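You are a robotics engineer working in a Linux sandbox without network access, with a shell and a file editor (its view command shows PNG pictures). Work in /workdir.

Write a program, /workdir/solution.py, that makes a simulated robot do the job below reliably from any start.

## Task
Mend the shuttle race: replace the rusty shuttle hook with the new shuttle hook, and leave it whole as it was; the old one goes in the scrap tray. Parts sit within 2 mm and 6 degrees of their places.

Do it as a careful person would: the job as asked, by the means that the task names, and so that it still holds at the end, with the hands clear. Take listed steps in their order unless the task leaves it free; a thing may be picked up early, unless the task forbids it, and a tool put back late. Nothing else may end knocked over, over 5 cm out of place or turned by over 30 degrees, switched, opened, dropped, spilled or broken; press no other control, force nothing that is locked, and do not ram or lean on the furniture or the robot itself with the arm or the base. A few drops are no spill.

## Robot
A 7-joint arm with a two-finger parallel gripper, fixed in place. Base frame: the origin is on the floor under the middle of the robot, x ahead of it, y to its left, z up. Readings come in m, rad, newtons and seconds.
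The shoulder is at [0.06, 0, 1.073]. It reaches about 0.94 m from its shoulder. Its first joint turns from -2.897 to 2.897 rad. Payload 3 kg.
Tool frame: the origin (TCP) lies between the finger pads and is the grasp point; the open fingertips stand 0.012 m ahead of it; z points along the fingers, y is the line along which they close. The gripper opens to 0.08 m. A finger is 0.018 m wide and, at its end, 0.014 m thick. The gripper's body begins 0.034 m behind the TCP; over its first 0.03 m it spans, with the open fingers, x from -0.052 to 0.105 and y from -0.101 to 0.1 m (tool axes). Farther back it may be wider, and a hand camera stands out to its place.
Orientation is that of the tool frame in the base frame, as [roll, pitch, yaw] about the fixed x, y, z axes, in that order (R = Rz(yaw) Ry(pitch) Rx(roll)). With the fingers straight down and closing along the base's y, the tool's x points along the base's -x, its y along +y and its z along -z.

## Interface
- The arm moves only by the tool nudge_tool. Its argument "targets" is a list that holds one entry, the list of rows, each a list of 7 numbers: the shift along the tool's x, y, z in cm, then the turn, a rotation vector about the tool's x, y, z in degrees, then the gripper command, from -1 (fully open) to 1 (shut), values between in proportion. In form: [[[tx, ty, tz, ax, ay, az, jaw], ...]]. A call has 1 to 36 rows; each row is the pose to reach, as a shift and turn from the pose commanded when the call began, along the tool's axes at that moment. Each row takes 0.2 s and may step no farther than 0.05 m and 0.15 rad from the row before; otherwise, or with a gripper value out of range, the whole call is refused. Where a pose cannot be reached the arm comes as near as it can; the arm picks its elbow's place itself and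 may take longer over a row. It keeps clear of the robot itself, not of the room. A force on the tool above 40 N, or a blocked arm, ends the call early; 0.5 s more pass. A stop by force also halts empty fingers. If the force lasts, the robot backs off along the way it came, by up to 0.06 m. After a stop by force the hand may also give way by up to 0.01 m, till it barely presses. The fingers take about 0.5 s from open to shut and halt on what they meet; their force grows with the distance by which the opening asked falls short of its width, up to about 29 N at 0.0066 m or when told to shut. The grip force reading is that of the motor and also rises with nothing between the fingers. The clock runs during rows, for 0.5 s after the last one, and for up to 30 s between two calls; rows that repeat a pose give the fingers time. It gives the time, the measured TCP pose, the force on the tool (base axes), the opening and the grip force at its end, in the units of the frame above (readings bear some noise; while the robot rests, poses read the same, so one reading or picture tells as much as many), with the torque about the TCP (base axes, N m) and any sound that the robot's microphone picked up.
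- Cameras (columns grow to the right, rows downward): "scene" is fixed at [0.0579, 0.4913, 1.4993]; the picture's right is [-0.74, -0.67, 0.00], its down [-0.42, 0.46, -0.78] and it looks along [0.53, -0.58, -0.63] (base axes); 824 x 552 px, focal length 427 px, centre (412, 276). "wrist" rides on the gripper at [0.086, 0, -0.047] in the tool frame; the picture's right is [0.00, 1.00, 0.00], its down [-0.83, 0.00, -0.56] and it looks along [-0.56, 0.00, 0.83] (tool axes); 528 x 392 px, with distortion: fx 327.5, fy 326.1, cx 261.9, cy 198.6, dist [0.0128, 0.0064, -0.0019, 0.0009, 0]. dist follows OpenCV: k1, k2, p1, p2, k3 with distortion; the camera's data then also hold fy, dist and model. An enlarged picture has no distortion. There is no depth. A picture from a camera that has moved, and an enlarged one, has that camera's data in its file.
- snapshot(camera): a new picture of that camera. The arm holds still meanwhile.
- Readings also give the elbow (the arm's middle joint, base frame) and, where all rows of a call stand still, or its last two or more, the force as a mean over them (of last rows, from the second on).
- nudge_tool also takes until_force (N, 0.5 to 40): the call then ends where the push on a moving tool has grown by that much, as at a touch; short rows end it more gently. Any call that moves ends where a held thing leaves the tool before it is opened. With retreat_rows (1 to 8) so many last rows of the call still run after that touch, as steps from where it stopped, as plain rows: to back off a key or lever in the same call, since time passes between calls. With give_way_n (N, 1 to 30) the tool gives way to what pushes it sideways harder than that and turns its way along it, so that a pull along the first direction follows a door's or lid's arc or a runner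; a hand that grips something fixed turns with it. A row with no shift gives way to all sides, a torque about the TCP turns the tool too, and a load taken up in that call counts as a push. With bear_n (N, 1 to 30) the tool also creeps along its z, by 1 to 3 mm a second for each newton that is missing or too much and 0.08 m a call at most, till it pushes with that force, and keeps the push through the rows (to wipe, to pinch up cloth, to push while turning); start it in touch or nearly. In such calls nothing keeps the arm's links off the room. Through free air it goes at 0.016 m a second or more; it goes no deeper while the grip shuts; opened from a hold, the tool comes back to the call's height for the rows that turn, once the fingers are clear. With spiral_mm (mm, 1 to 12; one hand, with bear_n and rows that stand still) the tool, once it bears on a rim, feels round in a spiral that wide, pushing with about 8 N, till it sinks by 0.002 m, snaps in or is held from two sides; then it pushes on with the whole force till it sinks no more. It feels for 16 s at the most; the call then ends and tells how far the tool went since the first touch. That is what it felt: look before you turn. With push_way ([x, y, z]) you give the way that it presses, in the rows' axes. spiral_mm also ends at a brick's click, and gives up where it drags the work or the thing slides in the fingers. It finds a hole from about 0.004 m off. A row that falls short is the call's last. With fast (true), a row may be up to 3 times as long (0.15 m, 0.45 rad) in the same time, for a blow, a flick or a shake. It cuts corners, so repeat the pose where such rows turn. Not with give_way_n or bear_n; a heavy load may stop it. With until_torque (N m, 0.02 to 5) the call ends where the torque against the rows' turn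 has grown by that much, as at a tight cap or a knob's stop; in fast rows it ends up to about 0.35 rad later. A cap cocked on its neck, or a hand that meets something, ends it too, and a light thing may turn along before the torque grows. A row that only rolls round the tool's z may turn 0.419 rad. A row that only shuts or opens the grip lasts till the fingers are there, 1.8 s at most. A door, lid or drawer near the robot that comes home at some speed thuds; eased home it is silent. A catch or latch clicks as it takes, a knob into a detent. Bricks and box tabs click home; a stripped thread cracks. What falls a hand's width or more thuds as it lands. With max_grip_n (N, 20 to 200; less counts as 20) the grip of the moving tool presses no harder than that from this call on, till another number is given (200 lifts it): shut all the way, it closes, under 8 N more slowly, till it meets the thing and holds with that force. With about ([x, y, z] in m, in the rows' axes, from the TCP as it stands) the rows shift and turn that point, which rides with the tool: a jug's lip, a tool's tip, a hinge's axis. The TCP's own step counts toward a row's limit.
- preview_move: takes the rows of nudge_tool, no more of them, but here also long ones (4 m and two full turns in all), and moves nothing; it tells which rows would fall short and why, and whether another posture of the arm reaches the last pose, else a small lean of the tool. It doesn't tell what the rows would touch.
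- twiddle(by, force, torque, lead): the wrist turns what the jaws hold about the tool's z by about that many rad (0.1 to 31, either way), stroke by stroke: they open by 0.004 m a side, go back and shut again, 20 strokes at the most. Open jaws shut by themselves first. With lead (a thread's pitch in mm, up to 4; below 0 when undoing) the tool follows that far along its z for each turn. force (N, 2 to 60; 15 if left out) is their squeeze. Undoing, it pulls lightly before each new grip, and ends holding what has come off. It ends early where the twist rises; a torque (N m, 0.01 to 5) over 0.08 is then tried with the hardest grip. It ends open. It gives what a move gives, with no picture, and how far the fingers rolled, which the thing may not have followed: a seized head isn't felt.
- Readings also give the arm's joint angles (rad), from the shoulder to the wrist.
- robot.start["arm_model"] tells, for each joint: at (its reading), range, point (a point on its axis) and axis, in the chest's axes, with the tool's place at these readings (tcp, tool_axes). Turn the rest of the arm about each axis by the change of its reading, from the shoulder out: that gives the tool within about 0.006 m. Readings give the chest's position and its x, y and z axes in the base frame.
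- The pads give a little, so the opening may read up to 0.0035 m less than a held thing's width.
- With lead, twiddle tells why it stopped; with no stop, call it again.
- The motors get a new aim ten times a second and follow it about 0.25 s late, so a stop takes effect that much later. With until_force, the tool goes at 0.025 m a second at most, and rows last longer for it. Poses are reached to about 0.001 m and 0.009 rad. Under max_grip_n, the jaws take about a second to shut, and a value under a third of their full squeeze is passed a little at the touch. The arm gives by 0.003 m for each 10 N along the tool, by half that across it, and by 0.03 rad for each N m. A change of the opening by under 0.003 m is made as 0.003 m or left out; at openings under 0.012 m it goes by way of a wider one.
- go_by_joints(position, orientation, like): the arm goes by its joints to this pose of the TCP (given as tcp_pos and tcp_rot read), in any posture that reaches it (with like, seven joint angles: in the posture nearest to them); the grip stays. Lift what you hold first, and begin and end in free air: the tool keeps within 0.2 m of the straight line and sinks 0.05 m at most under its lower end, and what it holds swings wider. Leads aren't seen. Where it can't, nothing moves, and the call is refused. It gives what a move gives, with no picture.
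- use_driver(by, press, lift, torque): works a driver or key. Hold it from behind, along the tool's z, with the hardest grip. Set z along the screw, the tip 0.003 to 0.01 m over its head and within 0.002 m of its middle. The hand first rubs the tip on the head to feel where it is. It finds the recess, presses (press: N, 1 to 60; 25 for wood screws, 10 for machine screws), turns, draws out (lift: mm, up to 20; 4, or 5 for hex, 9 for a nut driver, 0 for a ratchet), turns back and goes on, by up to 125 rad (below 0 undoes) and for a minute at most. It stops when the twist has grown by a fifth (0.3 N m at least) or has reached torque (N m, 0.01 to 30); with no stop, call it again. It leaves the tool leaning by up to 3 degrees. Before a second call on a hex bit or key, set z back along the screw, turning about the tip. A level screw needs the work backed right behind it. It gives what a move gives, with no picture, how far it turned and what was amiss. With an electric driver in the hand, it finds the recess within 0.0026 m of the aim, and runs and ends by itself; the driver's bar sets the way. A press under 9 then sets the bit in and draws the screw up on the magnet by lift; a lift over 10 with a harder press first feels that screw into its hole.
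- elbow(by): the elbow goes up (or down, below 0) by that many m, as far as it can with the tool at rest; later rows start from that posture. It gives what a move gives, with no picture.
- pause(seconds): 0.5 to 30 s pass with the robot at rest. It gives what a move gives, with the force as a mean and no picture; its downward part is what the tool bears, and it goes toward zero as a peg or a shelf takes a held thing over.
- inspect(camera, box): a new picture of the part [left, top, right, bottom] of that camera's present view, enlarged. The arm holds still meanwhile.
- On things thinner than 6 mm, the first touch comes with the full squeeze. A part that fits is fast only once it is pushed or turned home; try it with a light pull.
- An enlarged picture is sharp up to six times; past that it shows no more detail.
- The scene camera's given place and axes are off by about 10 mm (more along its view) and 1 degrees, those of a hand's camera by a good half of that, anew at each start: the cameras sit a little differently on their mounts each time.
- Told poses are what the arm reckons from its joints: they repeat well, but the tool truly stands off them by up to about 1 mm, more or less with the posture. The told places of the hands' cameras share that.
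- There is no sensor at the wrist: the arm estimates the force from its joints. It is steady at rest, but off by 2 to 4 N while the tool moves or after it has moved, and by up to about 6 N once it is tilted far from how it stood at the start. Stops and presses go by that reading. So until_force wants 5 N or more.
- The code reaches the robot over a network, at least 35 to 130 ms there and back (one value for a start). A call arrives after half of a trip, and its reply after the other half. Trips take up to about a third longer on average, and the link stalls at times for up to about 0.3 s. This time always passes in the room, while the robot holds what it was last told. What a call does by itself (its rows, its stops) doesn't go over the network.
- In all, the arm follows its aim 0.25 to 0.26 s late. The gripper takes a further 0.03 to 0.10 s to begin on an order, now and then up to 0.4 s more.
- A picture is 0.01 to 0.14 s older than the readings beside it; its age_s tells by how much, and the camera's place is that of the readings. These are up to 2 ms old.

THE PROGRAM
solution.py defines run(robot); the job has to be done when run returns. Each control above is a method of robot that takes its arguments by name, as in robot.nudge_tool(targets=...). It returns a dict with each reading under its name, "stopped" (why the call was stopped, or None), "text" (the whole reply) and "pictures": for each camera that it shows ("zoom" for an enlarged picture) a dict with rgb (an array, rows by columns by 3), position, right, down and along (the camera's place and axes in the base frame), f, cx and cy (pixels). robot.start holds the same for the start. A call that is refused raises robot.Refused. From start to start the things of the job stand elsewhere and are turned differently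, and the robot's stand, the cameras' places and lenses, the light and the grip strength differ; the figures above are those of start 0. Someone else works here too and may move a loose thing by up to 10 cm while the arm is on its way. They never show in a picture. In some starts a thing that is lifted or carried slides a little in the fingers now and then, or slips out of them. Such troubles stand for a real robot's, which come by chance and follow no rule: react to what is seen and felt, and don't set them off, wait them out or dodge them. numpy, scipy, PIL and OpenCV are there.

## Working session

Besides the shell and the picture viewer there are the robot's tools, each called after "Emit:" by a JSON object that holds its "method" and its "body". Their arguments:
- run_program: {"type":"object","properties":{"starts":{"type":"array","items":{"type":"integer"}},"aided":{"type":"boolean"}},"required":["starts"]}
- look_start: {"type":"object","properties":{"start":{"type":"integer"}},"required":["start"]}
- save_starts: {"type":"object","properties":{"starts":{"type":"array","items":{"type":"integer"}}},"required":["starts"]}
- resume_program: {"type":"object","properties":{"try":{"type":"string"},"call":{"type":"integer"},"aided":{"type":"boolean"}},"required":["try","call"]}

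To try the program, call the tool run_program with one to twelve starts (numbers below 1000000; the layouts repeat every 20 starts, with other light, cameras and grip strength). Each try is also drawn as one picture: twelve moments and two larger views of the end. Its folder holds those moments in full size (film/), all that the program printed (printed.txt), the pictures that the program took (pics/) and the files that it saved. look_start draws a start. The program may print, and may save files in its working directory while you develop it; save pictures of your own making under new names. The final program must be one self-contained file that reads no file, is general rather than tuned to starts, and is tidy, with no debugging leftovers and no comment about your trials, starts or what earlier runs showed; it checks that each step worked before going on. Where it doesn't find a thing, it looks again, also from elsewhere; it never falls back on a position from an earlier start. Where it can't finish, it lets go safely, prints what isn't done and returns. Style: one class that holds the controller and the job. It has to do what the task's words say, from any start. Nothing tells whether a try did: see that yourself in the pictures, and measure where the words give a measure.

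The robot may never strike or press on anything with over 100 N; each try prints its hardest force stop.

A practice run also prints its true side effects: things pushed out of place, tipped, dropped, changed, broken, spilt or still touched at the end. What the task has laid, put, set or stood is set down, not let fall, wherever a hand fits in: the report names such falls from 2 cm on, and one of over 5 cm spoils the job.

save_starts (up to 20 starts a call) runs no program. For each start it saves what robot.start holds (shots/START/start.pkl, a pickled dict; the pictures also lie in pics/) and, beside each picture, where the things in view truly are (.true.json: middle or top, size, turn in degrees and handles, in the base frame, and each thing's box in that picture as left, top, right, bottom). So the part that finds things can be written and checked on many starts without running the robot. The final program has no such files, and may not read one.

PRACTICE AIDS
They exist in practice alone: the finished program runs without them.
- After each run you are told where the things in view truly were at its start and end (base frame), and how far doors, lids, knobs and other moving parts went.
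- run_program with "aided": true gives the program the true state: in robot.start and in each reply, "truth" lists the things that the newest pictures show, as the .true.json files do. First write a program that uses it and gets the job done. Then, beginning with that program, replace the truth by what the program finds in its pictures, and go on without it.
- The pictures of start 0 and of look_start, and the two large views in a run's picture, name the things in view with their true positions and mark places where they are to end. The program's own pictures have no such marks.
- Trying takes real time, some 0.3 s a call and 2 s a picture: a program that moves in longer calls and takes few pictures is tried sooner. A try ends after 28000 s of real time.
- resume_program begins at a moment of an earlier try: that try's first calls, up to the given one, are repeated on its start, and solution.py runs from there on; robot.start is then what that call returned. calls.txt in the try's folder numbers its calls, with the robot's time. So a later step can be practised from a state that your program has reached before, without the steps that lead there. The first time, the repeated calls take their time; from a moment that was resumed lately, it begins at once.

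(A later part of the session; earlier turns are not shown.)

```bash
cd /workdir; cat src/e_arm.py
```

```text
    # Arm

    def read(self, reply):
        self.tool = np.eye(4)
        self.tool[:3, :3] = Rotation.from_euler('xyz', reply['tcp_rot']).as_matrix()
        self.tool[:3, 3] = 1000 * np.asarray(reply['tcp_pos']) + self.bias
        self.opening = 1000 * reply['gripper_width']
        self.force, self.elbow = np.asarray(reply['force']), 1000 * np.asarray(reply['elbow'])
        heard = str(reply.get('heard'))
        if 'snap' in heard or 'pop' in heard:
            self.snapped = heard.rfind('snap') > heard.rfind('pop')

    def nudge(self, changes, **limits):
        """Run rows, each a pose in the tool's present axes. Tells whether they ran to their end."""
        rows = [[*(change[:3, 3] / 10).tolist(),
                 *Rotation.from_matrix(change[:3, :3]).as_rotvec(degrees=True).tolist(), self.jaw]
                for change in changes]
        reply = self.robot.nudge_tool(targets=[rows], **limits)
        self.read(reply)
        if self.held and self.opening < PARTS[self.held].width / 2:
            name, self.held = self.held, None
            self.at[name] = self.tool @ self.grip
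            raise RuntimeError(f'the {name} slipped out of the fingers')
        return not reply['stopped']

    def fingers(self, opening, **limits):
        self.jaw = 1 - opening / 40
        if abs(self.opening - opening) > 2:
            self.nudge([np.eye(4)] * 2, **limits)

    @staticmethod
    def bearing(pose):
        return np.degrees(np.arctan2(pose[1, 3] - SHOULDER[1], pose[0, 3] - SHOULDER[0]))

    def stance(self, pose):
        """A tool pose as place, heading and lean; the heading is counted within the last joint's range."""
        lean = np.array([pose[1, 2], -pose[0, 2]])
        lean *= tilt_of(pose) / (norm(lean) + 1e-12)
        heading, bearing = yaw_of(moved(pose, [0, 0, 0, *-lean, 0])), self.bearing(pose)
        return np.array([*pose[:3, 3], bearing + 45 + (heading - bearing - 45) % 360, *lean])

    @staticmethod
    def pose_of(stance):
        return moved(level(*stance[:4]) @ FINGERS_DOWN, [0, 0, 0, *stance[4:], 0])

    def path(self, start, goal, step):
        a, b = self.stance(start), self.stance(goal)
        count = int(max(norm((b - a)[:3]) / step, norm((b - a)[3:]) / 6)) + 1
        return [self.pose_of(a + (b - a) * (k + 1) / count) for k in range(count)]

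    def move(self, goal, step=25.0, feel=False):
        """A straight move; with feel it ends at the first touch. Tells whether it went all the way."""
        path = self.path(self.tool, goal, step)
        limits = {'until_force': 6.0} if feel else {}
        return all(self.nudge([inv(self.tool) @ pose for pose in path[k:k + 24]], **limits)
                   for k in range(0, len(path), 24))

    def rise(self, height, step, **limits):
        """Go straight up, or down, from the pose last commanded."""
        count = int(abs(height) / step) + 1
        return self.nudge([level(*self.tool[2, :3] * height * (k + 1) / count) for k in range(count)], **limits)

    def lower(self, depth, step=1.5):
        """Go straight down till something is touched. Tells whether the whole depth was free."""
        return self.rise(-depth, step, until_force=6.0)

    @staticmethod
    def at_height(pose, z):
        return level(0, 0, z - pose[2, 3]) @ pose

    def depth(self, pose):
        """How far below its TCP the hand, at a pose, reaches with what it holds."""
        boxes = np.vstack([HAND_BOXES, self.finger_boxes(self.opening), *([box] for box in self.screens())])
        return (boxes * -pose[2, :3]).max(1).sum(1).max()

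    def over(self, pose):
        """The pose above a grasp from which it is looked at."""
        return self.at_height(pose, max(pose[2, 3] + 45, self.table + CARRY_HEIGHT + 11 + self.depth(pose)))

    def travel(self, goal):
        """Rise, cross and come down to a goal; the hand turns over the mat's middle where that leaves more room."""
        clear = self.table + CARRY_HEIGHT + max(self.depth(self.tool), self.depth(goal))
        start, end = self.stance(self.tool), self.stance(goal)
        if norm((end - start)[:2]) < 4 and norm((end - start)[3:]) < 8:
            routes = [[end]]
        else:
            low = max(clear, min(start[2], end[2]))
            leave, arrive = start.copy(), end.copy()
            leave[2], arrive[2] = max(start[2], low), max(end[2], low)
            routes = [[leave, arrive, end]]
            for share in (0.3, 0.6, 1.0):
                for near in (leave, arrive):
                    hub = near[:2] + share * (self.mat[:2, 3] - near[:2])
                    routes.append([leave, [*hub, *leave[2:]], [*hub, *arrive[2:]], arrive, end])
        plans = []
        for route in routes:
            stops = [self.tool] + [self.pose_of(np.array(stance)) for stance in route]
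            legs = [(b, min(self.clearance(pose, self.tall, self.opening) for pose in self.path(a, b, 15)))
                    for a, b in zip(stops, stops[1:]) if not np.allclose(a, b, atol=1e-3)]
            plans.append((sum(max(0, 15 - room) ** 2 + 4 for _, room in legs), legs))
        for stop, room in min(plans, key=lambda plan: plan[0])[1]:
            if not self.move(stop, 20 if self.held else 30, feel=room < 12):
                raise RuntimeError('the hand met something on its way')
        if norm((goal - self.tool)[:3, 3]) > 20:
            raise RuntimeError('the arm fell short of its goal')

    def behind_mast(self):
        forearm, mast = self.tool[:2, 3] - self.elbow[:2], MAST - self.elbow[:2]
        return self.tool[0, 3] < SHOULDER[0] and np.linalg.det([forearm, mast]) < 80 * norm(forearm)

    def pass_mast(self):
        """Bring the arm from behind the robot's camera mast to its front: away from it, over its top and down."""
        for bearing, reach, height, lean, joints in OVER_MAST:
            hand = moved(level(reach, 0, height, 180) @ FINGERS_DOWN, [0, 0, 0, 0, -lean, 0])
            pose = level(*SHOULDER, bearing) @ hand
            try:
                self.read(self.robot.go_by_joints(
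                    position=(pose[:3, 3] / 1000).tolist(), like=list(joints),
                    orientation=Rotation.from_matrix(pose[:3, :3]).as_euler('xyz').tolist()))
            except self.robot.Refused:
                continue
        if self.behind_mast() or tilt_of(self.tool) > 5:
            raise RuntimeError('the arm did not get past the mast')

    def look(self, pose=None, half=50.0):
        """A picture from the hand, enlarged to half mm round a pose. It also tells the readings' bias."""
        size = np.array([528, 392])
        box = np.array([0, 0, *size])
        if pose is not None:
            lens = self.robot.start['pictures']['wrist']
            x, y, z = self.to_camera(self, pose)[:3, 3]
            z = max(z, 30.0)
            extent = np.minimum(size * half * lens['f'] / z / size[1], size / 2)
            centre = np.clip([lens['cx'] + lens['f'] * x / z, lens['cy'] + lens['f'] * y / z], extent, size - extent)
            box = np.rint([*centre - extent, *centre + extent])
        reply = self.robot.inspect(camera='wrist', box=[int(side) for side in box])
        view = self.view_of(reply['pictures']['zoom'], self.opening)
        self.bias += 0.2 * (view.tool - self.tool)[:3, 3]
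        self.tool = view.tool
        return view

    # Room and reach

    def reach_margin(self, pose):
        """How far a tool pose lies within the reach of the arm and the range of its last joint."""
        wrist = pose[:3, 3] - 210.4 * pose[:3, 2] - SHOULDER
        along = wrist @ pose[:3, 2]
        stretch = np.hypot(along, norm(wrist - along * pose[:3, 2]) - 88)
        heading = self.stance(pose)[3] - self.bearing(pose)
        return min(719.4 - stretch, heading - 66, 384 - tilt_of(pose) * 0.7 - heading)

    def clearance(self, pose, points, *openings, cap=15.0):
        """The least distance from the hand, at a pose and its openings, to the points; below 0 where they meet."""
        points = carried(inv(pose), points)
        points = points[(abs(points[:, :2]) < 105 + cap).all(1) & (points[:, 2] < 12 + cap)]
        if not len(points):
            return cap
        boxes = np.vstack([HAND_BOXES, *map(self.finger_boxes, openings)])
        outside = np.maximum(boxes[:, None, 0] - points, points - boxes[:, None, 1])
        return min(cap, (norm(np.maximum(outside, 0), axis=-1) + np.minimum(outside.max(-1), 0)).min())

    def obstacles(self, name, on_race=False):
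        """Points on all that stands about, but for the named part and, for work on the race, what is seated."""
        plate = np.array([(x, y, PLATE_TOP) for x in np.linspace(-55, 55, 12) for y in np.linspace(-42.5, 42.5, 10)])
        points = [self.tall] + [carried(self.at['block'], piece) for piece in (plate, POSTS, BLOCK[::3])]
        if not on_race:
            points.append(carried(self.at['block'], arc(25.5, 41, pitch=5)))
        for other, pose in self.at.items():
            if other not in (name, 'block') and not (on_race and other in self.seated):
                points.append(carried(pose, THINGS[other].outline[::2]))
        return np.vstack(points)

    def seat(self, name):
        return self.at['block'] @ level(0, 0, PARTS[name].seat)

    def fitness(self, pose, name, points):
        """How well the hand fits at a pose: 0 with room all round, below -10 where it touches or can't reach."""
        return (self.clearance(pose, points, PARTS[name].width, PARTS[name].gape, cap=10) - 10
                + 5 * min(self.reach_margin(pose) - 3, self.reach_margin(self.over(pose)) - 1, 0))

    def fits_race(self, name, grip):
        """Whether a part that is held so can be set into the race, and let go of there."""
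        tool, part = self.seat(name) @ inv(grip), PARTS[name]
        return (tilt_of(tool) < 5 and self.fitness(tool, name, self.obstacles(name, True)) > -20
                and self.clearance(tool, carried(self.at['block'], POSTS), part.width, part.gape) > 1.5)

    @staticmethod
    def grip_on(part, heading, lean):
        """The tool's pose on a part, with the fingers leaning about their closing line and ending above its foot."""
        return level(0, 0, part.grip + abs(lean) / 14, heading) @ moved(FINGERS_DOWN, [0, 0, 0, 0, -lean, 0])

    def plan_grasp(self, name, place):
        """The tool pose that best takes a part and, if it is bound for the race, also sets it in."""
        part, pose = PARTS[name], self.at[name]
        here, there = self.obstacles(name, self.above_race(name)), self.obstacles(name, True)
        options = []
        for turn, lean in product(part.turns, range(-45, 46, 15) if tilt_of(pose) > TIPPED else [0]):
            grip = self.grip_on(part, turn - 90, lean)
            tool = pose @ grip
            merit = self.fitness(tool, name, here) - abs(self.stance(tool)[3] - self.stance(self.tool)[3]) / 150
            merit -= sum(2 for failed in self.failed_turns if abs(wrap(turn - failed)) < 15)
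            if tilt_of(pose) > TIPPED:
                merit -= tilt_of(tool) / 8 + abs(lean) / 12 + 5 * max(self.table + self.depth(tool) - tool[2, 3], 0)
            elif place == 'race' or name in self.seated:
                merit += max(self.fitness(self.seat(name) @ grip, name, there), -12) / 1.5 - abs(turn) / 50
                merit -= 0 if self.fits_race(name, inv(grip)) else 5
            options.append((merit, turn, tool))
        if max(self.reach_margin(option[2]) for option in options) < 2:
            return self.plan_stretch(name, here)
        _, self.turn, tool = max(options, key=lambda option: option[0])
        return tool

    def plan_stretch(self, name, points):
        """A grasp with the fingers leaning outward, for a part beyond the upright hand's reach."""
        part, pose = PARTS[name], self.at[name]
        points = points[norm(points[:, :2] - pose[:2, 3], axis=1) < 190]
        bearing, options = self.bearing(pose), []
        for lean in range(6, 47, 2):
            for side in range(-40, 11, 5):
                for short in (0, 3, 6):
                    tool = level(*pose[:3, 3], bearing + side) @ level(-short, 0, 0) @ self.grip_on(part, 0, lean)
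                    if self.reach_margin(tool) > 2:
                        room = self.clearance(tool, points, part.gape, cap=6)
                        options.append((room - lean / 8 - short / 3 - abs(side) / 20, tool))
        if not options:
            raise RuntimeError(f'the {name} lies out of reach')
        return max(options, key=lambda option: option[0])[1]

    def plan_parking(self, name, free):
        """A pose on free mat for the held part, near the race and turned much as it will be set in."""
        part, points = PARTS[name], self.obstacles(name)
        middle = len(free) // 2

        def cells(places):
            column, row = np.clip(np.rint(carried(inv(self.mat), places)[..., :2] / 2).astype(int) + middle,
                                  0, 2 * middle).T
            return row.T, column.T

        for other, pose in self.at.items():
            if other != name:
                shape = np.column_stack(cells(carried(pose, THINGS[other].outline))[::-1])
                cv2.fillConvexPoly(free, cv2.convexHull(shape.astype('i4')), 0)
        room = 2 * cv2.distanceTransform(free, cv2.DIST_L2, 5)
        rows, columns = np.nonzero(room[::4, ::4] > 14)
        spots = carried(self.mat, np.column_stack([8 * columns - 2 * middle, 8 * rows - 2 * middle, 0 * rows]))
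        spots[:, 2] = self.table
        cost = norm(spots[:, :2] - self.at['block'][:2, 3], axis=1) / 40
        cost += np.maximum(norm(spots - SHOULDER, axis=1) - 830, 0) / 5
        if 'new hook' not in (name, *self.seated):
            cost += np.maximum(120 - norm(spots - self.at['new hook'][:3, 3], axis=1), 0) / 15
        options = []
        for turn in range(-180, 180, 15):
            turned = level(0, 0, 0, yaw_of(self.at['block']) + turn)
            margin = room[cells(spots[:, None] + carried(turned, part.outline[::3]))].min(1)
            merit = np.minimum(margin, 16) - 16 - cost - abs(turn) / 25
            options += [(merit[k], level(*spots[k]) @ turned) for k in np.nonzero(margin > 5)[0]]
        best, choice = -np.inf, None
        for merit, pose in sorted(options, key=lambda option: -option[0]):
            if merit <= best:
                break
            fit = self.fitness(pose @ inv(self.grip), name, points)
            if fit > -9 and merit + fit > best:
                best, choice = merit + fit, pose
        if choice is None:
            raise RuntimeError(f'there is no room on the mat for the {name}')
        return choice
```

```bash
cd /workdir; cat src/f_find.py
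```

```text
    # Finding things

    def colour_fits(self, view, name, pose):
        """Whether a thing at this pose has its colour: a blue ring, a red tray, a brown or a bright hook."""
        patch = {'race ring': arc(23, 10), 'tray': TRAY, 'new hook': arc(8, 2.8), 'rusty hook': arc(8, 2.8)}.get(name)
        if patch is None:
            return True
        pixels = self.pixels(view, self.to_camera(view, pose), patch[self.unhidden(view, pose, patch)])
        if not len(pixels):
            return True
        red, green, blue = np.median(self.sample(view, pixels[None])[0], axis=0) + 5
        rusty = red > 1.25 * green
        return {'race ring': blue > 1.25 * red, 'tray': red > 1.4 * green, 'new hook': not rusty}.get(name, rusty)

    def with_foot(self, view, name, pose):
        """A part's outline together with the stretch of its lower edge that faces the camera."""
        foot = PARTS[name].foot
        eye = (inv(self.to_camera(view, pose))[:3, 3] - foot[:, :3])[:, :2]
        facing = (eye * foot[:, :2]).sum(1) > 0.4 * norm(eye, axis=1) * norm(foot[:, :2], axis=1)
        return np.vstack([PARTS[name].outline, foot[facing]])

    def block_outline(self, view, pose):
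        """The block's edges but for those behind the race; with the bare race's lip, or with a ring that is fast."""
        sight = inv(self.to_camera(view, pose))[:3, 3] - BLOCK[:, :3]
        passing = BLOCK[:, :2] + sight[:, :2] * np.maximum(42 - BLOCK[:, 2:3], 0) / sight[:, 2:]
        pieces = [BLOCK[norm(passing, axis=1) > 29]]
        if 'race ring' not in self.seated:
            pieces.append(CUP)
        elif self.held or 'bobbin' in self.seated:
            pieces.append(RING + [0, 0, PARTS['race ring'].seat, 0, 0, 0])
        return np.vstack(pieces)

    def fit_thing(self, view, name, start, reaches, tipped=False):
        """A thing's pose fitted from a start, and its share of matched edge; only a tipped one may rise or lean."""
        outline = THINGS[name].outline
        if name == 'block':
            outline = self.block_outline(view, start)
        elif name in PARTS and (tipped or start[2, 3] < self.table + PLATE_TOP + 2):
            outline = self.with_foot(view, name, start)
        spread = [3, 3, *((5, 6, 6) if tipped else (0.2, 0.05, 0.05)), 0.01 if THINGS[name].round else 5]
        pose, match = self.refine(view, outline, start, spread, reaches, self.screens())
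        return pose, match * self.colour_fits(view, name, pose)

    def spot(self, view, name, about, radius, swing=180):
        """The best pose of a thing in the plane of about, within radius and swing of it; and its match."""
        thing = THINGS[name]
        step = 170 / norm(thing.outline[:, :2], axis=1).max() * (0.5 if radius < 40 else 1)
        count = 0 if thing.round else int(swing / step)
        turns = [level(0, 0, 0, step * k) for k in range(-count, count + 1)]
        reaches = (1.5, 0.8, 0.5, 0.3, 0.3) if radius < 40 else (3, 2, 1, 0.5)
        return self.best_fit(lambda start: self.fit_thing(view, name, start, reaches, tilt_of(about) > TIPPED),
                             [about, *self.scan(view, thing.outline, about, radius, turns)])

    def spot_tipped(self, view, name, radius):
        """The best pose of a part that leans on something, within radius of its last place; and its match."""
        part, marked = PARTS[name], view
        if name == 'race ring':
            blue = np.clip(view.image[..., 2:] - 1.15 * view.image[..., :2].max(-1, keepdims=True), 0, 12)
            marked = SimpleNamespace(**dict(vars(view), image=np.repeat(2 * blue, 3, -1)))
        yaws = [yaw_of(self.at[name])] if part.round else range(0, 360, 10)
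        tilts = range(-60, 61, 10) if name == 'race ring' else range(-30, 31, 15)
        turns = [moved(level(0, 0, 0, yaw), [0, 0, 0, *tip, 0])
                 for tip in product(tilts, tilts) if norm(tip) < 1.15 * max(tilts) for yaw in yaws]
        starts = [pose for height in (4, 16, 28, 40) for pose in self.scan(
            marked, part.outline, level(*self.at[name][:2, 3], self.table + height), radius, turns, cell=0.7)]
        return self.best_fit(lambda start: self.fit_thing(view, name, start, (3, 2, 1.5, 1, 0.6, 0.4), True),
                             starts, np.diag([4, 4, 9, 10, 10, 0])[:5], rounds=3)

    def screens(self):
        """The box, in tool axes, that the held part hides."""
        if not self.held:
            return []
        part = PARTS[self.held]
        points = carried(self.grip, np.vstack([part.outline, part.foot]))
        return [(points.min(0), points.max(0))]

    def set_block(self, pose):
        for name in self.seated:
            self.at[name] = pose @ inv(self.at['block']) @ self.at[name]
        self.at['block'] = pose

    def upright(self, pose, height):
        return level(*pose[:2, 3], self.table + height, yaw_of(pose))

    def measure_block(self, view):
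        pose, match = self.spot(view, 'block', self.upright(self.at['block'], 0), 20, 15)
        if match < 0.45:
            raise RuntimeError('the race block is not where it was')
        self.set_block(pose)

    def above_race(self, name):
        offset = (inv(self.at['block']) @ self.at[name])[:3, 3]
        return norm(offset[:2]) < 15 and offset[2] > PLATE_TOP and tilt_of(self.at[name]) < TIPPED

    def place_of(self, name):
        """Where a part was last seen to rest: 'race', 'tray' or 'mat', else None."""
        pose = self.at[name]
        offset = inv(self.at['block'] @ level(0, 0, PARTS[name].seat)) @ pose
        square = PARTS[name].round or abs(yaw_of(offset)) < 3.5
        if norm(offset[:2, 3]) < 1.5 and abs(offset[2, 3]) < 1.9 and tilt_of(offset) < 2.5 and square:
            return 'race'
        if (abs((inv(self.at['tray']) @ pose)[:3, 3]) < (32, 27, 12)).all():
            return 'tray'
        return 'mat' if abs(pose[2, 3] - self.table) < 2.5 and tilt_of(pose) < TIPPED else None

    def measure(self, name):
        """Look at a part from where the hand is and bring its pose up to date."""
        on_race = self.above_race(name)
        view = self.look(self.at['block'] @ level(0, 0, 38) if on_race else self.at[name], 42 if on_race else 45)
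        if on_race:
            self.measure_block(view)
        pose, match = self.spot(view, name, self.at[name], 20)
        if match < 0.62 or tilt_of(pose) > TIPPED:
            tipped, fit = self.spot_tipped(view, name, 20)
            if fit > max(match + 0.05, 0.65):
                pose, match = tipped, fit
        if match < (0.65 if tilt_of(pose) > TIPPED else 0.5):
            raise RuntimeError(f'the {name} is not where it was')
        self.at[name] = pose

    def measure_hold(self, view, lifted=True):
        """Bring the held part's pose in the hand up to date; it may have ridden up, slid down or tipped."""
        part = PARTS[self.held]
        outline = self.with_foot(view, self.held, view.tool @ self.grip) if lifted else part.outline
        turn = 0.01 if part.round else 2

        def fit(slide, tip, spread):
            start = view.tool @ moved(np.eye(4), [0, 0, slide, 0, tip, 0]) @ self.grip
            pose, match = self.refine(view, outline, start, spread, axes=view.tool)
            return pose, match - 0.01 * abs(slide) - 0.003 * abs(tip)

        pose, match = max((fit(slide, 0, [0.3, 0.4, 0.6, 0.03, 0.7 if lifted else 0.1, turn])
                           for slide in (0, -1, 1, -2, 2)), key=lambda result: result[1])
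        if lifted and match < 0.55:
            pose, match = max([(pose, match + 0.05)] + [
                fit(slide, tip, [0.7, 0.5, 1.5, 0.3, 4, 2 * turn])
                for slide in (-2, 0, 2, 4, 6) for tip in (-12, -5, 0, 5, 12)], key=lambda result: result[1])
        if match < 0.35:
            raise RuntimeError(f'the {self.held} has shifted in the fingers')
        self.grip = inv(view.tool) @ pose

    # Getting to know the bench

    def mat_in(self, picture):
        """The middle of the green mat in a picture from any camera, or None."""
        axis = np.arange(-1000, 1000, 4.0)
        grid = np.stack([*np.meshgrid(axis, axis), np.full((len(axis), len(axis)), self.table)], -1)
        view = self.view_of(picture)
        to_camera = inv(view.tool @ MOUNT)
        pixels = self.pixels(view, to_camera, grid)
        green = self.is_green(self.sample(view, pixels)) & self.inside(view, pixels) & (norm(grid - SHOULDER, axis=-1) > 350)
        green = cv2.morphologyEx(green.astype('u1'), cv2.MORPH_OPEN, np.ones((4, 4), 'u1'))
        count, labels, stats, _ = cv2.connectedComponentsWithStats(green)
        if count < 2 or stats[1:, 4].max() * 16 < 15000:
            return None
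        return cv2.minAreaRect(grid[labels == 1 + stats[1:, 4].argmax()][:, :2].astype('f4'))[0]

    def overlook(self, middle, ahead, aside=0.0):
        """A tool pose high on the near side of a point, with the camera looking outward over it."""
        above = level(*middle, self.table + 312, self.bearing(level(*middle, 0)))
        ahead = min(ahead, 730 - norm(np.subtract(middle, SHOULDER[:2])))
        return above @ level(ahead, aside, 0, 180) @ FINGERS_DOWN

    def find_mat(self):
        """Find the mat in the scene picture, or else by sweeping the hand's camera round."""
        if not self.move(self.at_height(self.tool, max(self.tool[2, 3], self.table + 312))):
            raise RuntimeError('the hand met something on its way')
        middle, bearing = self.mat_in(self.robot.start['pictures']['scene']), self.bearing(self.tool)
        for turn in (0, 35, 70, 105, -35, -70):
            if middle is None:
                self.move(self.overlook(SHOULDER[:2] + polar(650, bearing + turn, 0)[:2], -200))
                middle = (self.mat_in(self.robot.snapshot(camera='scene')['pictures']['scene'])
                          or self.mat_in(self.robot.inspect(camera='wrist', box=[0, 0, 528, 392])['pictures']['zoom']))
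        if middle is None:
            raise RuntimeError('the mat was not found')
        self.mat = level(*middle, self.table)

    def overview(self):
        """A wide view of the mat, each time from another place."""
        self.travel(self.overlook(self.mat[:2, 3], *next(self.viewpoints)))
        return self.look()

    def find_fingers(self):
        """Place the camera on the hand by the look of the finger pads; gives the view that was used."""
        self.fingers(13)
        view = self.look(self.tool @ level(9, 0, 3), 26)
        outline, options = self.pad_outline(view.opening), []
        dark, bright = (mirrored(line((view.opening / 2 + y, 5, 0), (view.opening / 2 + y, 8, 0))) for y in (6, 11.5))
        for depth in range(-15, 16, 5):
            for pose in self.scan(view, outline, view.tool @ PAD_FACE @ level(0, 0, depth), 30, count=2):
                start = self.to_camera(view, pose)
                shift, (match,) = self.align(lambda d: [(view, moved(start, [*d, 0, 0, 0]), outline)],
                                             [5, 5, 5], (1.5, 1, 0.6, 0.4, 0.3))
                face = moved(start, [*shift, 0, 0, 0])
                pad, steel = (self.sample(view, self.pixels(view, face, strip)[None]).mean(-1) for strip in (dark, bright))
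                options.append((match * (steel > 1.5 * (pad + 5)).all(), face))
        match, face = max(options, key=lambda option: option[0])
        if match < 0.25:
            raise RuntimeError('the finger pads were not made out')
        self.lens = face @ inv(PAD_FACE)
        self.fingers(80)
        return view

    def calibrate(self, pad_views, race_views, reaches):
        """Fit the camera's mount and focal length, and the block's pose, to views of the pads and the whole race.

        Each view of the race starts from its own best fit; the shifts between the views are then fitted away.
        """
        lens, block = self.lens, self.at['block']
        race = np.vstack([BLOCK] + [PARTS[name].outline + [0, 0, PARTS[name].seat, 0, 0, 0]
                                    for name in ('race ring', 'bobbin case')])
        shown = [race[self.unhidden(view, block, race)] for view in race_views]
        shifts = []
        for view in race_views:
            own, _ = self.best_fit(lambda start: self.refine(view, race, start, [3, 3, 1, 0.02, 0.02, 0.02]),
                                   [self.spot(view, 'block', block, 10, 0)[0]])
            shifts += list((own - block)[:3, 3])

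        def changed(d):
            return (np.diag([1 + d[6] / 100, 1 + d[6] / 100, 1, 1]) @ moved(np.eye(4), d[:6]) @ lens,
                    moved(block, [*d[7:10], 0, 0, d[10]]))

        def sights(d):
            new_lens, new_block = changed(d)
            return ([(view, new_lens @ PAD_FACE, self.pad_outline(view.opening + d[11] * (view.opening < 70)))
                     for view in pad_views]
                    + [(view, new_lens @ inv(view.tool) @ level(*shift) @ new_block, outline)
                       for view, outline, shift in zip(race_views, shown, d[12:].reshape(-1, 3))])

        spread = [3, 3, 3, 1, 1, 1, 0.1, 5, 5, 5, 2, 0.3] + [0.2] * len(shifts)
        change, matches = self.align(sights, spread, reaches, np.array([0] * 12 + shifts))
        if min(matches[len(pad_views):]) < 0.4 or abs(change[12:]).max() > 1.5:
            raise RuntimeError('the views of the race do not agree')
        self.lens, block = changed(change)
        self.set_block(block)
        self.table = block[2, 3]

    def find_race(self, view):
        """Find the whole race: the ring gives its place and the horn of the case its turn."""
        options = []
        for rise in (0, -15, 15):
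            ring, ring_match = self.spot(view, 'race ring', self.upright(self.mat, 34 + rise), 220)
            case, _ = self.spot(view, 'bobbin case', ring @ level(0, 0, 4), 10)
            block, match = self.spot(view, 'block', case @ level(0, 0, -38), 10, 8)
            options.append(((match + ring_match) / 2 - abs(rise) / 300, block))
        match, block = max(options, key=lambda option: option[0])
        if match < 0.4:
            raise RuntimeError('the race was not found')
        self.at = {'block': block, **{name: block @ level(0, 0, PARTS[name].seat) for name in self.seated}}

    def map_mat(self, views):
        """Chart the mat, and the tall things round it."""
        green, self.mat = 0, self.upright(self.mat, 0)
        for view in views:
            image, shown, _ = self.flat(view, self.mat, 260, 2)
            green = green | (self.is_green(image) & shown)
        green = cv2.morphologyEx(green.astype('u1'), cv2.MORPH_OPEN, np.ones((5, 5), 'u1'))
        _, labels, stats, _ = cv2.connectedComponentsWithStats(green)
        sizes = stats[:, 4] * (np.arange(len(stats)) > 0)
        outline = cv2.convexHull(np.argwhere((sizes > sizes.max() / 5)[labels])[:, ::-1].astype('i4'))
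        self.free = cv2.fillConvexPoly(np.zeros_like(green), outline, 1)
        tall = self.tall_things(views, self.table)
        cells = (carried(inv(self.mat), tall)[:, :2] + 260) / 2
        self.tall = tall[[cv2.pointPolygonTest(outline, cell.tolist(), False) < 0 for cell in cells]]

    def over_support(self, pose):
        return any((abs((inv(self.at[name]) @ pose)[:2, 3]) < THINGS[name].outline[:, :2].max(0)).all()
                   for name in ('tray', 'block'))

    def search(self, view, name):
        """The best pose in a wide view for a thing on the mat, in the tray or on the block, and its match."""
        yaw = yaw_of(self.at.get(name, self.mat))
        options = [self.spot(view, name, level(*self.mat[:2, 3], self.table, yaw), 240,
                             {'block': 85, 'tray': 90}.get(name, 180))]
        if name in PARTS:
            options = [] if self.over_support(options[0][0]) else options
            for support, height, radius in (('tray', TRAY_FLOOR, 40), ('block', PLATE_TOP, 55),
                                            ('block', PARTS[name].seat, 10), ('block', PARTS[name].rim, 15)):
                options.append(self.spot(view, name, level(*self.at[support][:2, 3], self.table + height, yaw), radius))
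        return max(options, key=lambda fit: fit[1])

    def find_loose(self, views, name):
        """Search the views for a thing, also for a part tipped where it was lost, and add views till it is found."""
        fits = []
        for index in range(len(VIEWPOINTS)):
            if index == len(views):
                views.append(self.overview())
            fits.append(self.search(views[index], name))
            if index > 1 and name in PARTS and name in self.at:
                pose, match = self.spot_tipped(self.look(self.upright(self.at[name], 20), 90), name, 70)
                fits.append((pose, match - 0.05))
            pose, match = max(fits, key=lambda fit: fit[1])
            if index and match > (0.5 if name == 'block' else 0.62):
                return self.set_block(pose) if name == 'block' else self.at.update({name: pose})
        raise RuntimeError(f'the {name} was not found')

    def survey(self):
        """Find the bench and the things on it, and calibrate the hand's camera."""
        self.lens, self.table = inv(MOUNT), BENCH_HEIGHT
        if self.behind_mast() or tilt_of(self.tool) > 5:
            self.pass_mast()
        self.find_mat()
        self.travel(self.overlook(self.mat[:2, 3], *VIEWPOINTS[0]))
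        narrow = self.find_fingers()
        views = [self.overview() for _ in range(5)]
        self.find_race(views[0])
        self.calibrate([narrow, views[0]], views[:4], (3, 2, 1.5, 1, 0.6, 0.4, 0.3))
        self.map_mat(views)
        for name in ('tray', 'new hook'):
            self.find_loose(views, name)
        above = self.over(self.plan_grasp('bobbin case', 'mat'))
        inward = np.array(polar(1, self.bearing(above) + 180, 0))
        close = []
        for shift in (90 * inward + [0, 0, 110], 45 * inward, 22 * above[:3, 0] - [0, 0, 22], np.zeros(3)):
            self.travel(level(*shift) @ above)
            close.append(self.look(self.at['block'] @ level(0, 0, 38), 48))
        self.measure_block(close[-1])
        self.calibrate([narrow, views[0]], close, (0.6, 0.4, 0.3, 0.3))
```

```bash
cd /workdir; cat dev/tail.py; cat dev/show.py; cat dev/sum.py; ls runs | tail -20; ls runs/045_start209
```

```text
import pickle, traceback, time as _time
np.set_printoptions(precision=2, suppress=True, linewidth=200)
def _xyz(T): return '[%.1f %.1f %.1f y%.1f t%.1f]' % (*T[:3, 3], yaw_of(T), tilt_of(T))
TRUE = {'new hook': 'new shuttle hook', 'rusty hook': 'rusty shuttle hook', 'block': 'race block', 'tray': 'scrap tray', 'bobbin': 'green bobbin'}
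class Spy:
    def __init__(s, robot):
        s.r = robot; s.start = robot.start; s.Refused = robot.Refused; s.n = 0; s.truth = {}; s.last = robot.start; s.f = open('log.txt', 'w'); s.t = 0
    def log(s, *a): print('%3d %5.1f' % (s.n, s.t), *a, file=s.f, flush=True)
    def __getattr__(s, k):
        fn = getattr(s.r, k)
        def call(**kw):
            s.n += 1; r = fn(**kw); s.last = r; s.t = r.get('time', s.t)
            t = r.get('truth')
            if t:
                if isinstance(t, dict): t = t.get('things') or sum([(v['things'] if isinstance(v, dict) else v) for v in t.values()], [])
                s.truth = {x['name']: x for x in t}
            if k == 'nudge_tool':
                rows = kw['targets'][0]
                s.log('   nudge', len(rows), np.array(rows[-1]) * [10, 10, 10, 1, 1, 1, 1], 'feel' if 'until_force' in kw else 'SPIRAL' if 'spiral_mm' in kw else '', '->', 1000 * np.array(r['tcp_pos']), 'F', r['force'], 'w', round(1000 * r['gripper_width'], 1), (r['stopped'] or '')[:70], r.get('heard') or '')
            return r
        return call
class Dev(ShuttleRace):
    def __init__(s, robot):
        s.meta = []; ShuttleRace.__init__(s, robot); s.log = robot.log
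    def look(s, pose=None, half=50.0):
        v = ShuttleRace.look(s, pose, half); v.n = s.robot.n; v.truth = s.robot.truth
        v.rec = dict(n=v.n, opening=v.opening, truth=v.truth, lens=s.lens, table=s.table, held=s.held, grip=s.grip, at=dict(s.at), seated=list(s.seated), fits=[]); s.meta.append(v.rec)
        s.log('  look', _xyz(s.tool)); return v
    def true(s, v, name):
        t = v.truth.get(TRUE.get(name, name))
        if not t: return ''
        c = 1000 * np.array(t['centre']); T = level(c[0], c[1], 1000 * t['foot_top_z'][0], t['yaw']) @ level(0, -4.2 if 'hook' in name else -12.3 if 'case' in name else 0, 0)
        return 'TRUE ' + _xyz(T)[:-5] + 't%s]' % t['tilt']
    def spot(s, v, name, about, radius, swing=180):
        p, m = ShuttleRace.spot(s, v, name, about, radius, swing); v.rec['fits'].append((name, p, m))
        rel = 'rel ' + _xyz(inv(s.at['block']) @ p) if 'block' in s.at and norm((p - s.at['block'])[:2, 3]) < 20 else ''
        s.log(' spot', v.n, name, radius, _xyz(p), 'm %.2f' % m, rel, s.true(v, name)); return p, m
    def spot_tipped(s, v, name, radius):
        p, m = ShuttleRace.spot_tipped(s, v, name, radius); v.rec['fits'].append((name, p, m))
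        s.log(' tipped', v.n, name, radius, _xyz(p), 'm %.2f' % m, s.true(v, name)); return p, m
    def refine(s, *a, **k):
        r = ShuttleRace.refine(s, *a, **k); s.recent = getattr(s, 'recent', [])[-40:] + [r]; return r
    def measure_hold(s, v, lifted=True):
        g = s.grip; s.recent = []
        try: ShuttleRace.measure_hold(s, v, lifted)
        finally:
            m = max([r[1] for r in s.recent] or [0]); wide = len(s.recent) > 5; v.rec['fits'].append((s.held, v.tool @ s.grip, m))
            s.log(' hold', v.n, 'WIDE %.2f' % max(r[1] for r in s.recent[:5]) if wide else '', s.held, 'grip', s.grip[:3, 3], 'change', (s.grip - g)[:3, 3], Rotation.from_matrix(s.grip[:3, :3] @ g[:3, :3].T).as_rotvec(degrees=True), 'm %.2f' % m, _xyz(v.tool @ s.grip), s.true(v, s.held))
    def calibrate(s, a, b, c):
        ShuttleRace.calibrate(s, a, b, c); k = norm(s.lens[0, :3]); c = inv(np.diag([1 / k, 1 / k, 1, 1]) @ s.lens)
        s.log(' CAL', (c - MOUNT)[:3, 3], Rotation.from_matrix(MOUNT[:3, :3].T @ c[:3, :3]).as_rotvec(degrees=True), 'f %.2f' % (100 * k - 100), _xyz(s.at['block']), s.true(b[-1], 'block'))
    def lower(s, depth, step=1.5):
        r = ShuttleRace.lower(s, depth, step)
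        if s.held: s.log(' lower', s.held, r, 'rel', _xyz(inv(s.seat(s.held)) @ s.tool @ s.grip))
        return r
    def pick(s, name, grasp):
        s.log('PICK', name, _xyz(grasp), 'turn %.0f' % wrap(yaw_of(grasp) - yaw_of(s.at[name]) + 90), 'room %.1f reach %.1f' % (s.clearance(grasp, s.obstacles(name, s.above_race(name)), PARTS[name].gape), s.reach_margin(grasp)))
        return ShuttleRace.pick(s, name, grasp)
    def set_down(s, pose, *a):
        t = pose @ inv(s.grip); s.log('SET', s.held, _xyz(pose), 'room %.1f reach %.1f' % (s.clearance(t, s.obstacles(s.held), PARTS[s.held].gape), s.reach_margin(t)))
        return ShuttleRace.set_down(s, pose, *a)
    def recover(s, name):
        s.log('RECOVER', name); return ShuttleRace.recover(s, name)
    def bring(s, name, place):
        s.log('BRING', name, place); ShuttleRace.bring(s, name, place)
        pickle.dump({k: getattr(s, k) for k in ('lens', 'table', 'at', 'seated', 'mat', 'free', 'tall', 'bias')}, open('state%d.pkl' % s.robot.n, 'wb'))
_print = print
def run(robot):
    spy = Spy(robot); s = Dev(spy); t0 = _time.time()
    def say(*a, **k):
        if 'file' in k: return _print(*a, **k)
        spy.log('PRINT', *a); _print(*a)
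    globals()['print'] = say
    try: s.mend()
    except Exception: spy.log(traceback.format_exc()); _print(traceback.format_exc()[-600:])
    pickle.dump(dict(meta=s.meta, mat=s.mat, free=s.free, tall=s.tall, lens=s.lens, table=s.table), open('meta.pkl', 'wb'))
    _print('calls', spy.n, 'pics', len(s.meta), 'robot s', round(spy.t), 'real s', round(_time.time() - t0))
import sys,json; sys.path.insert(0,'/workdir/dev')
from vt import *
def views(run):
    run=sorted(glob.glob(W+'runs/'+run))[0]
    d=pickle.load(open(run+'/meta.pkl','rb')); fs=sorted(glob.glob(run+'/pics/*_zoom.json')); out={}
    for r,f in zip(d['meta'],fs[-len(d['meta']):]):
        out[r['n']]=(r,f)
    return d,out
def get(out,n):
    r,f=out[n]; p=json.load(open(f)); p['rgb']=np.array(Image.open(f[:-4]+'png').convert('RGB'))
    v=ShuttleRace.view_of(p,r['opening']); v.rgb=p['rgb']; v.truth=r['truth']; v.rec=r; v.n=n
    s=new(); s.lens=r['lens']; s.table=r['table']; s.held=r['held']; s.grip=r['grip']; s.at=dict(r['at']); s.seated=list(r['seated']); s.tool=v.tool; s.opening=r['opening']
    return s,v
if __name__=='__main__':
    d,out=views(sys.argv[1]); ims=[]
    for a in sys.argv[2:]:
        raw=a.endswith('r'); s,v=get(out,int(a.rstrip('r')))
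        ims.append(draw(s,v,[] if raw else [(p,THINGS[n].outline) for n,p,m in v.rec['fits'] if m>0.05],1.0,a+' '+' '.join('%.2f'%m for n,p,m in v.rec['fits'][:4])))
    grid(ims,2 if len(ims)>1 else 1)
import sys,glob,re
for run in sorted(sum([glob.glob('/workdir/runs/'+a) for a in sys.argv[1:]],[])):
    out=[]; 
    for l in open(run+'/log.txt'):
        n=l.split()[0]
        if 'BRING' in l: out.append('\n  '+n+' '+l.split('BRING')[1].strip().replace('bobbin case','case').replace('race ring','ring')+':')
        elif 'PICK' in l: out.append('P'+re.search(r'turn (-?\d+)',l).group(1))
        elif ' SET ' in l: out.append('S')
        elif 'WIDE' in l: out.append('W%s(%s)'%(n,re.search(r'change \[(.*?)\]',l).group(1).replace('  ',' ').strip()))
        elif ' lower ' in l:
            v=[float(x) for x in re.search(r'rel \[(\S+) (\S+) (\S+)',l).groups()]
            if abs(v[0])+abs(v[1])<15: out.append('L(%.1f,%.1f,%.1f)'%tuple(v))
        elif 'PRINT' in l and 'new hook is in' not in l: out.append('!'+n+l.split('PRINT')[1].strip().replace('Setback:',''))
        elif 'nudge' in l:
            for w in ('SPIRAL','pop','snap','thud','click','held thing','above 40','blocked'):
                if w in l: out.append(w+('' if w in('pop','snap') else '@'+n))
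    print(run.split('/')[-1],' '.join(out))
039_start81
039_start95
039_start99
040_start81
041_start81
042_start68
043_start68
044_start18
045_start200
045_start201
045_start202
045_start203
045_start204
045_start205
045_start206
045_start207
045_start208
045_start209
045_start68
045_start81
calls.txt
film
film.png
log.txt
meta.pkl
pics
printed.txt
solution.py
state104.pkl
state248.pkl
state286.pkl
state305.pkl
state330.pkl
state42.pkl
state62.pkl
state84.pkl
```

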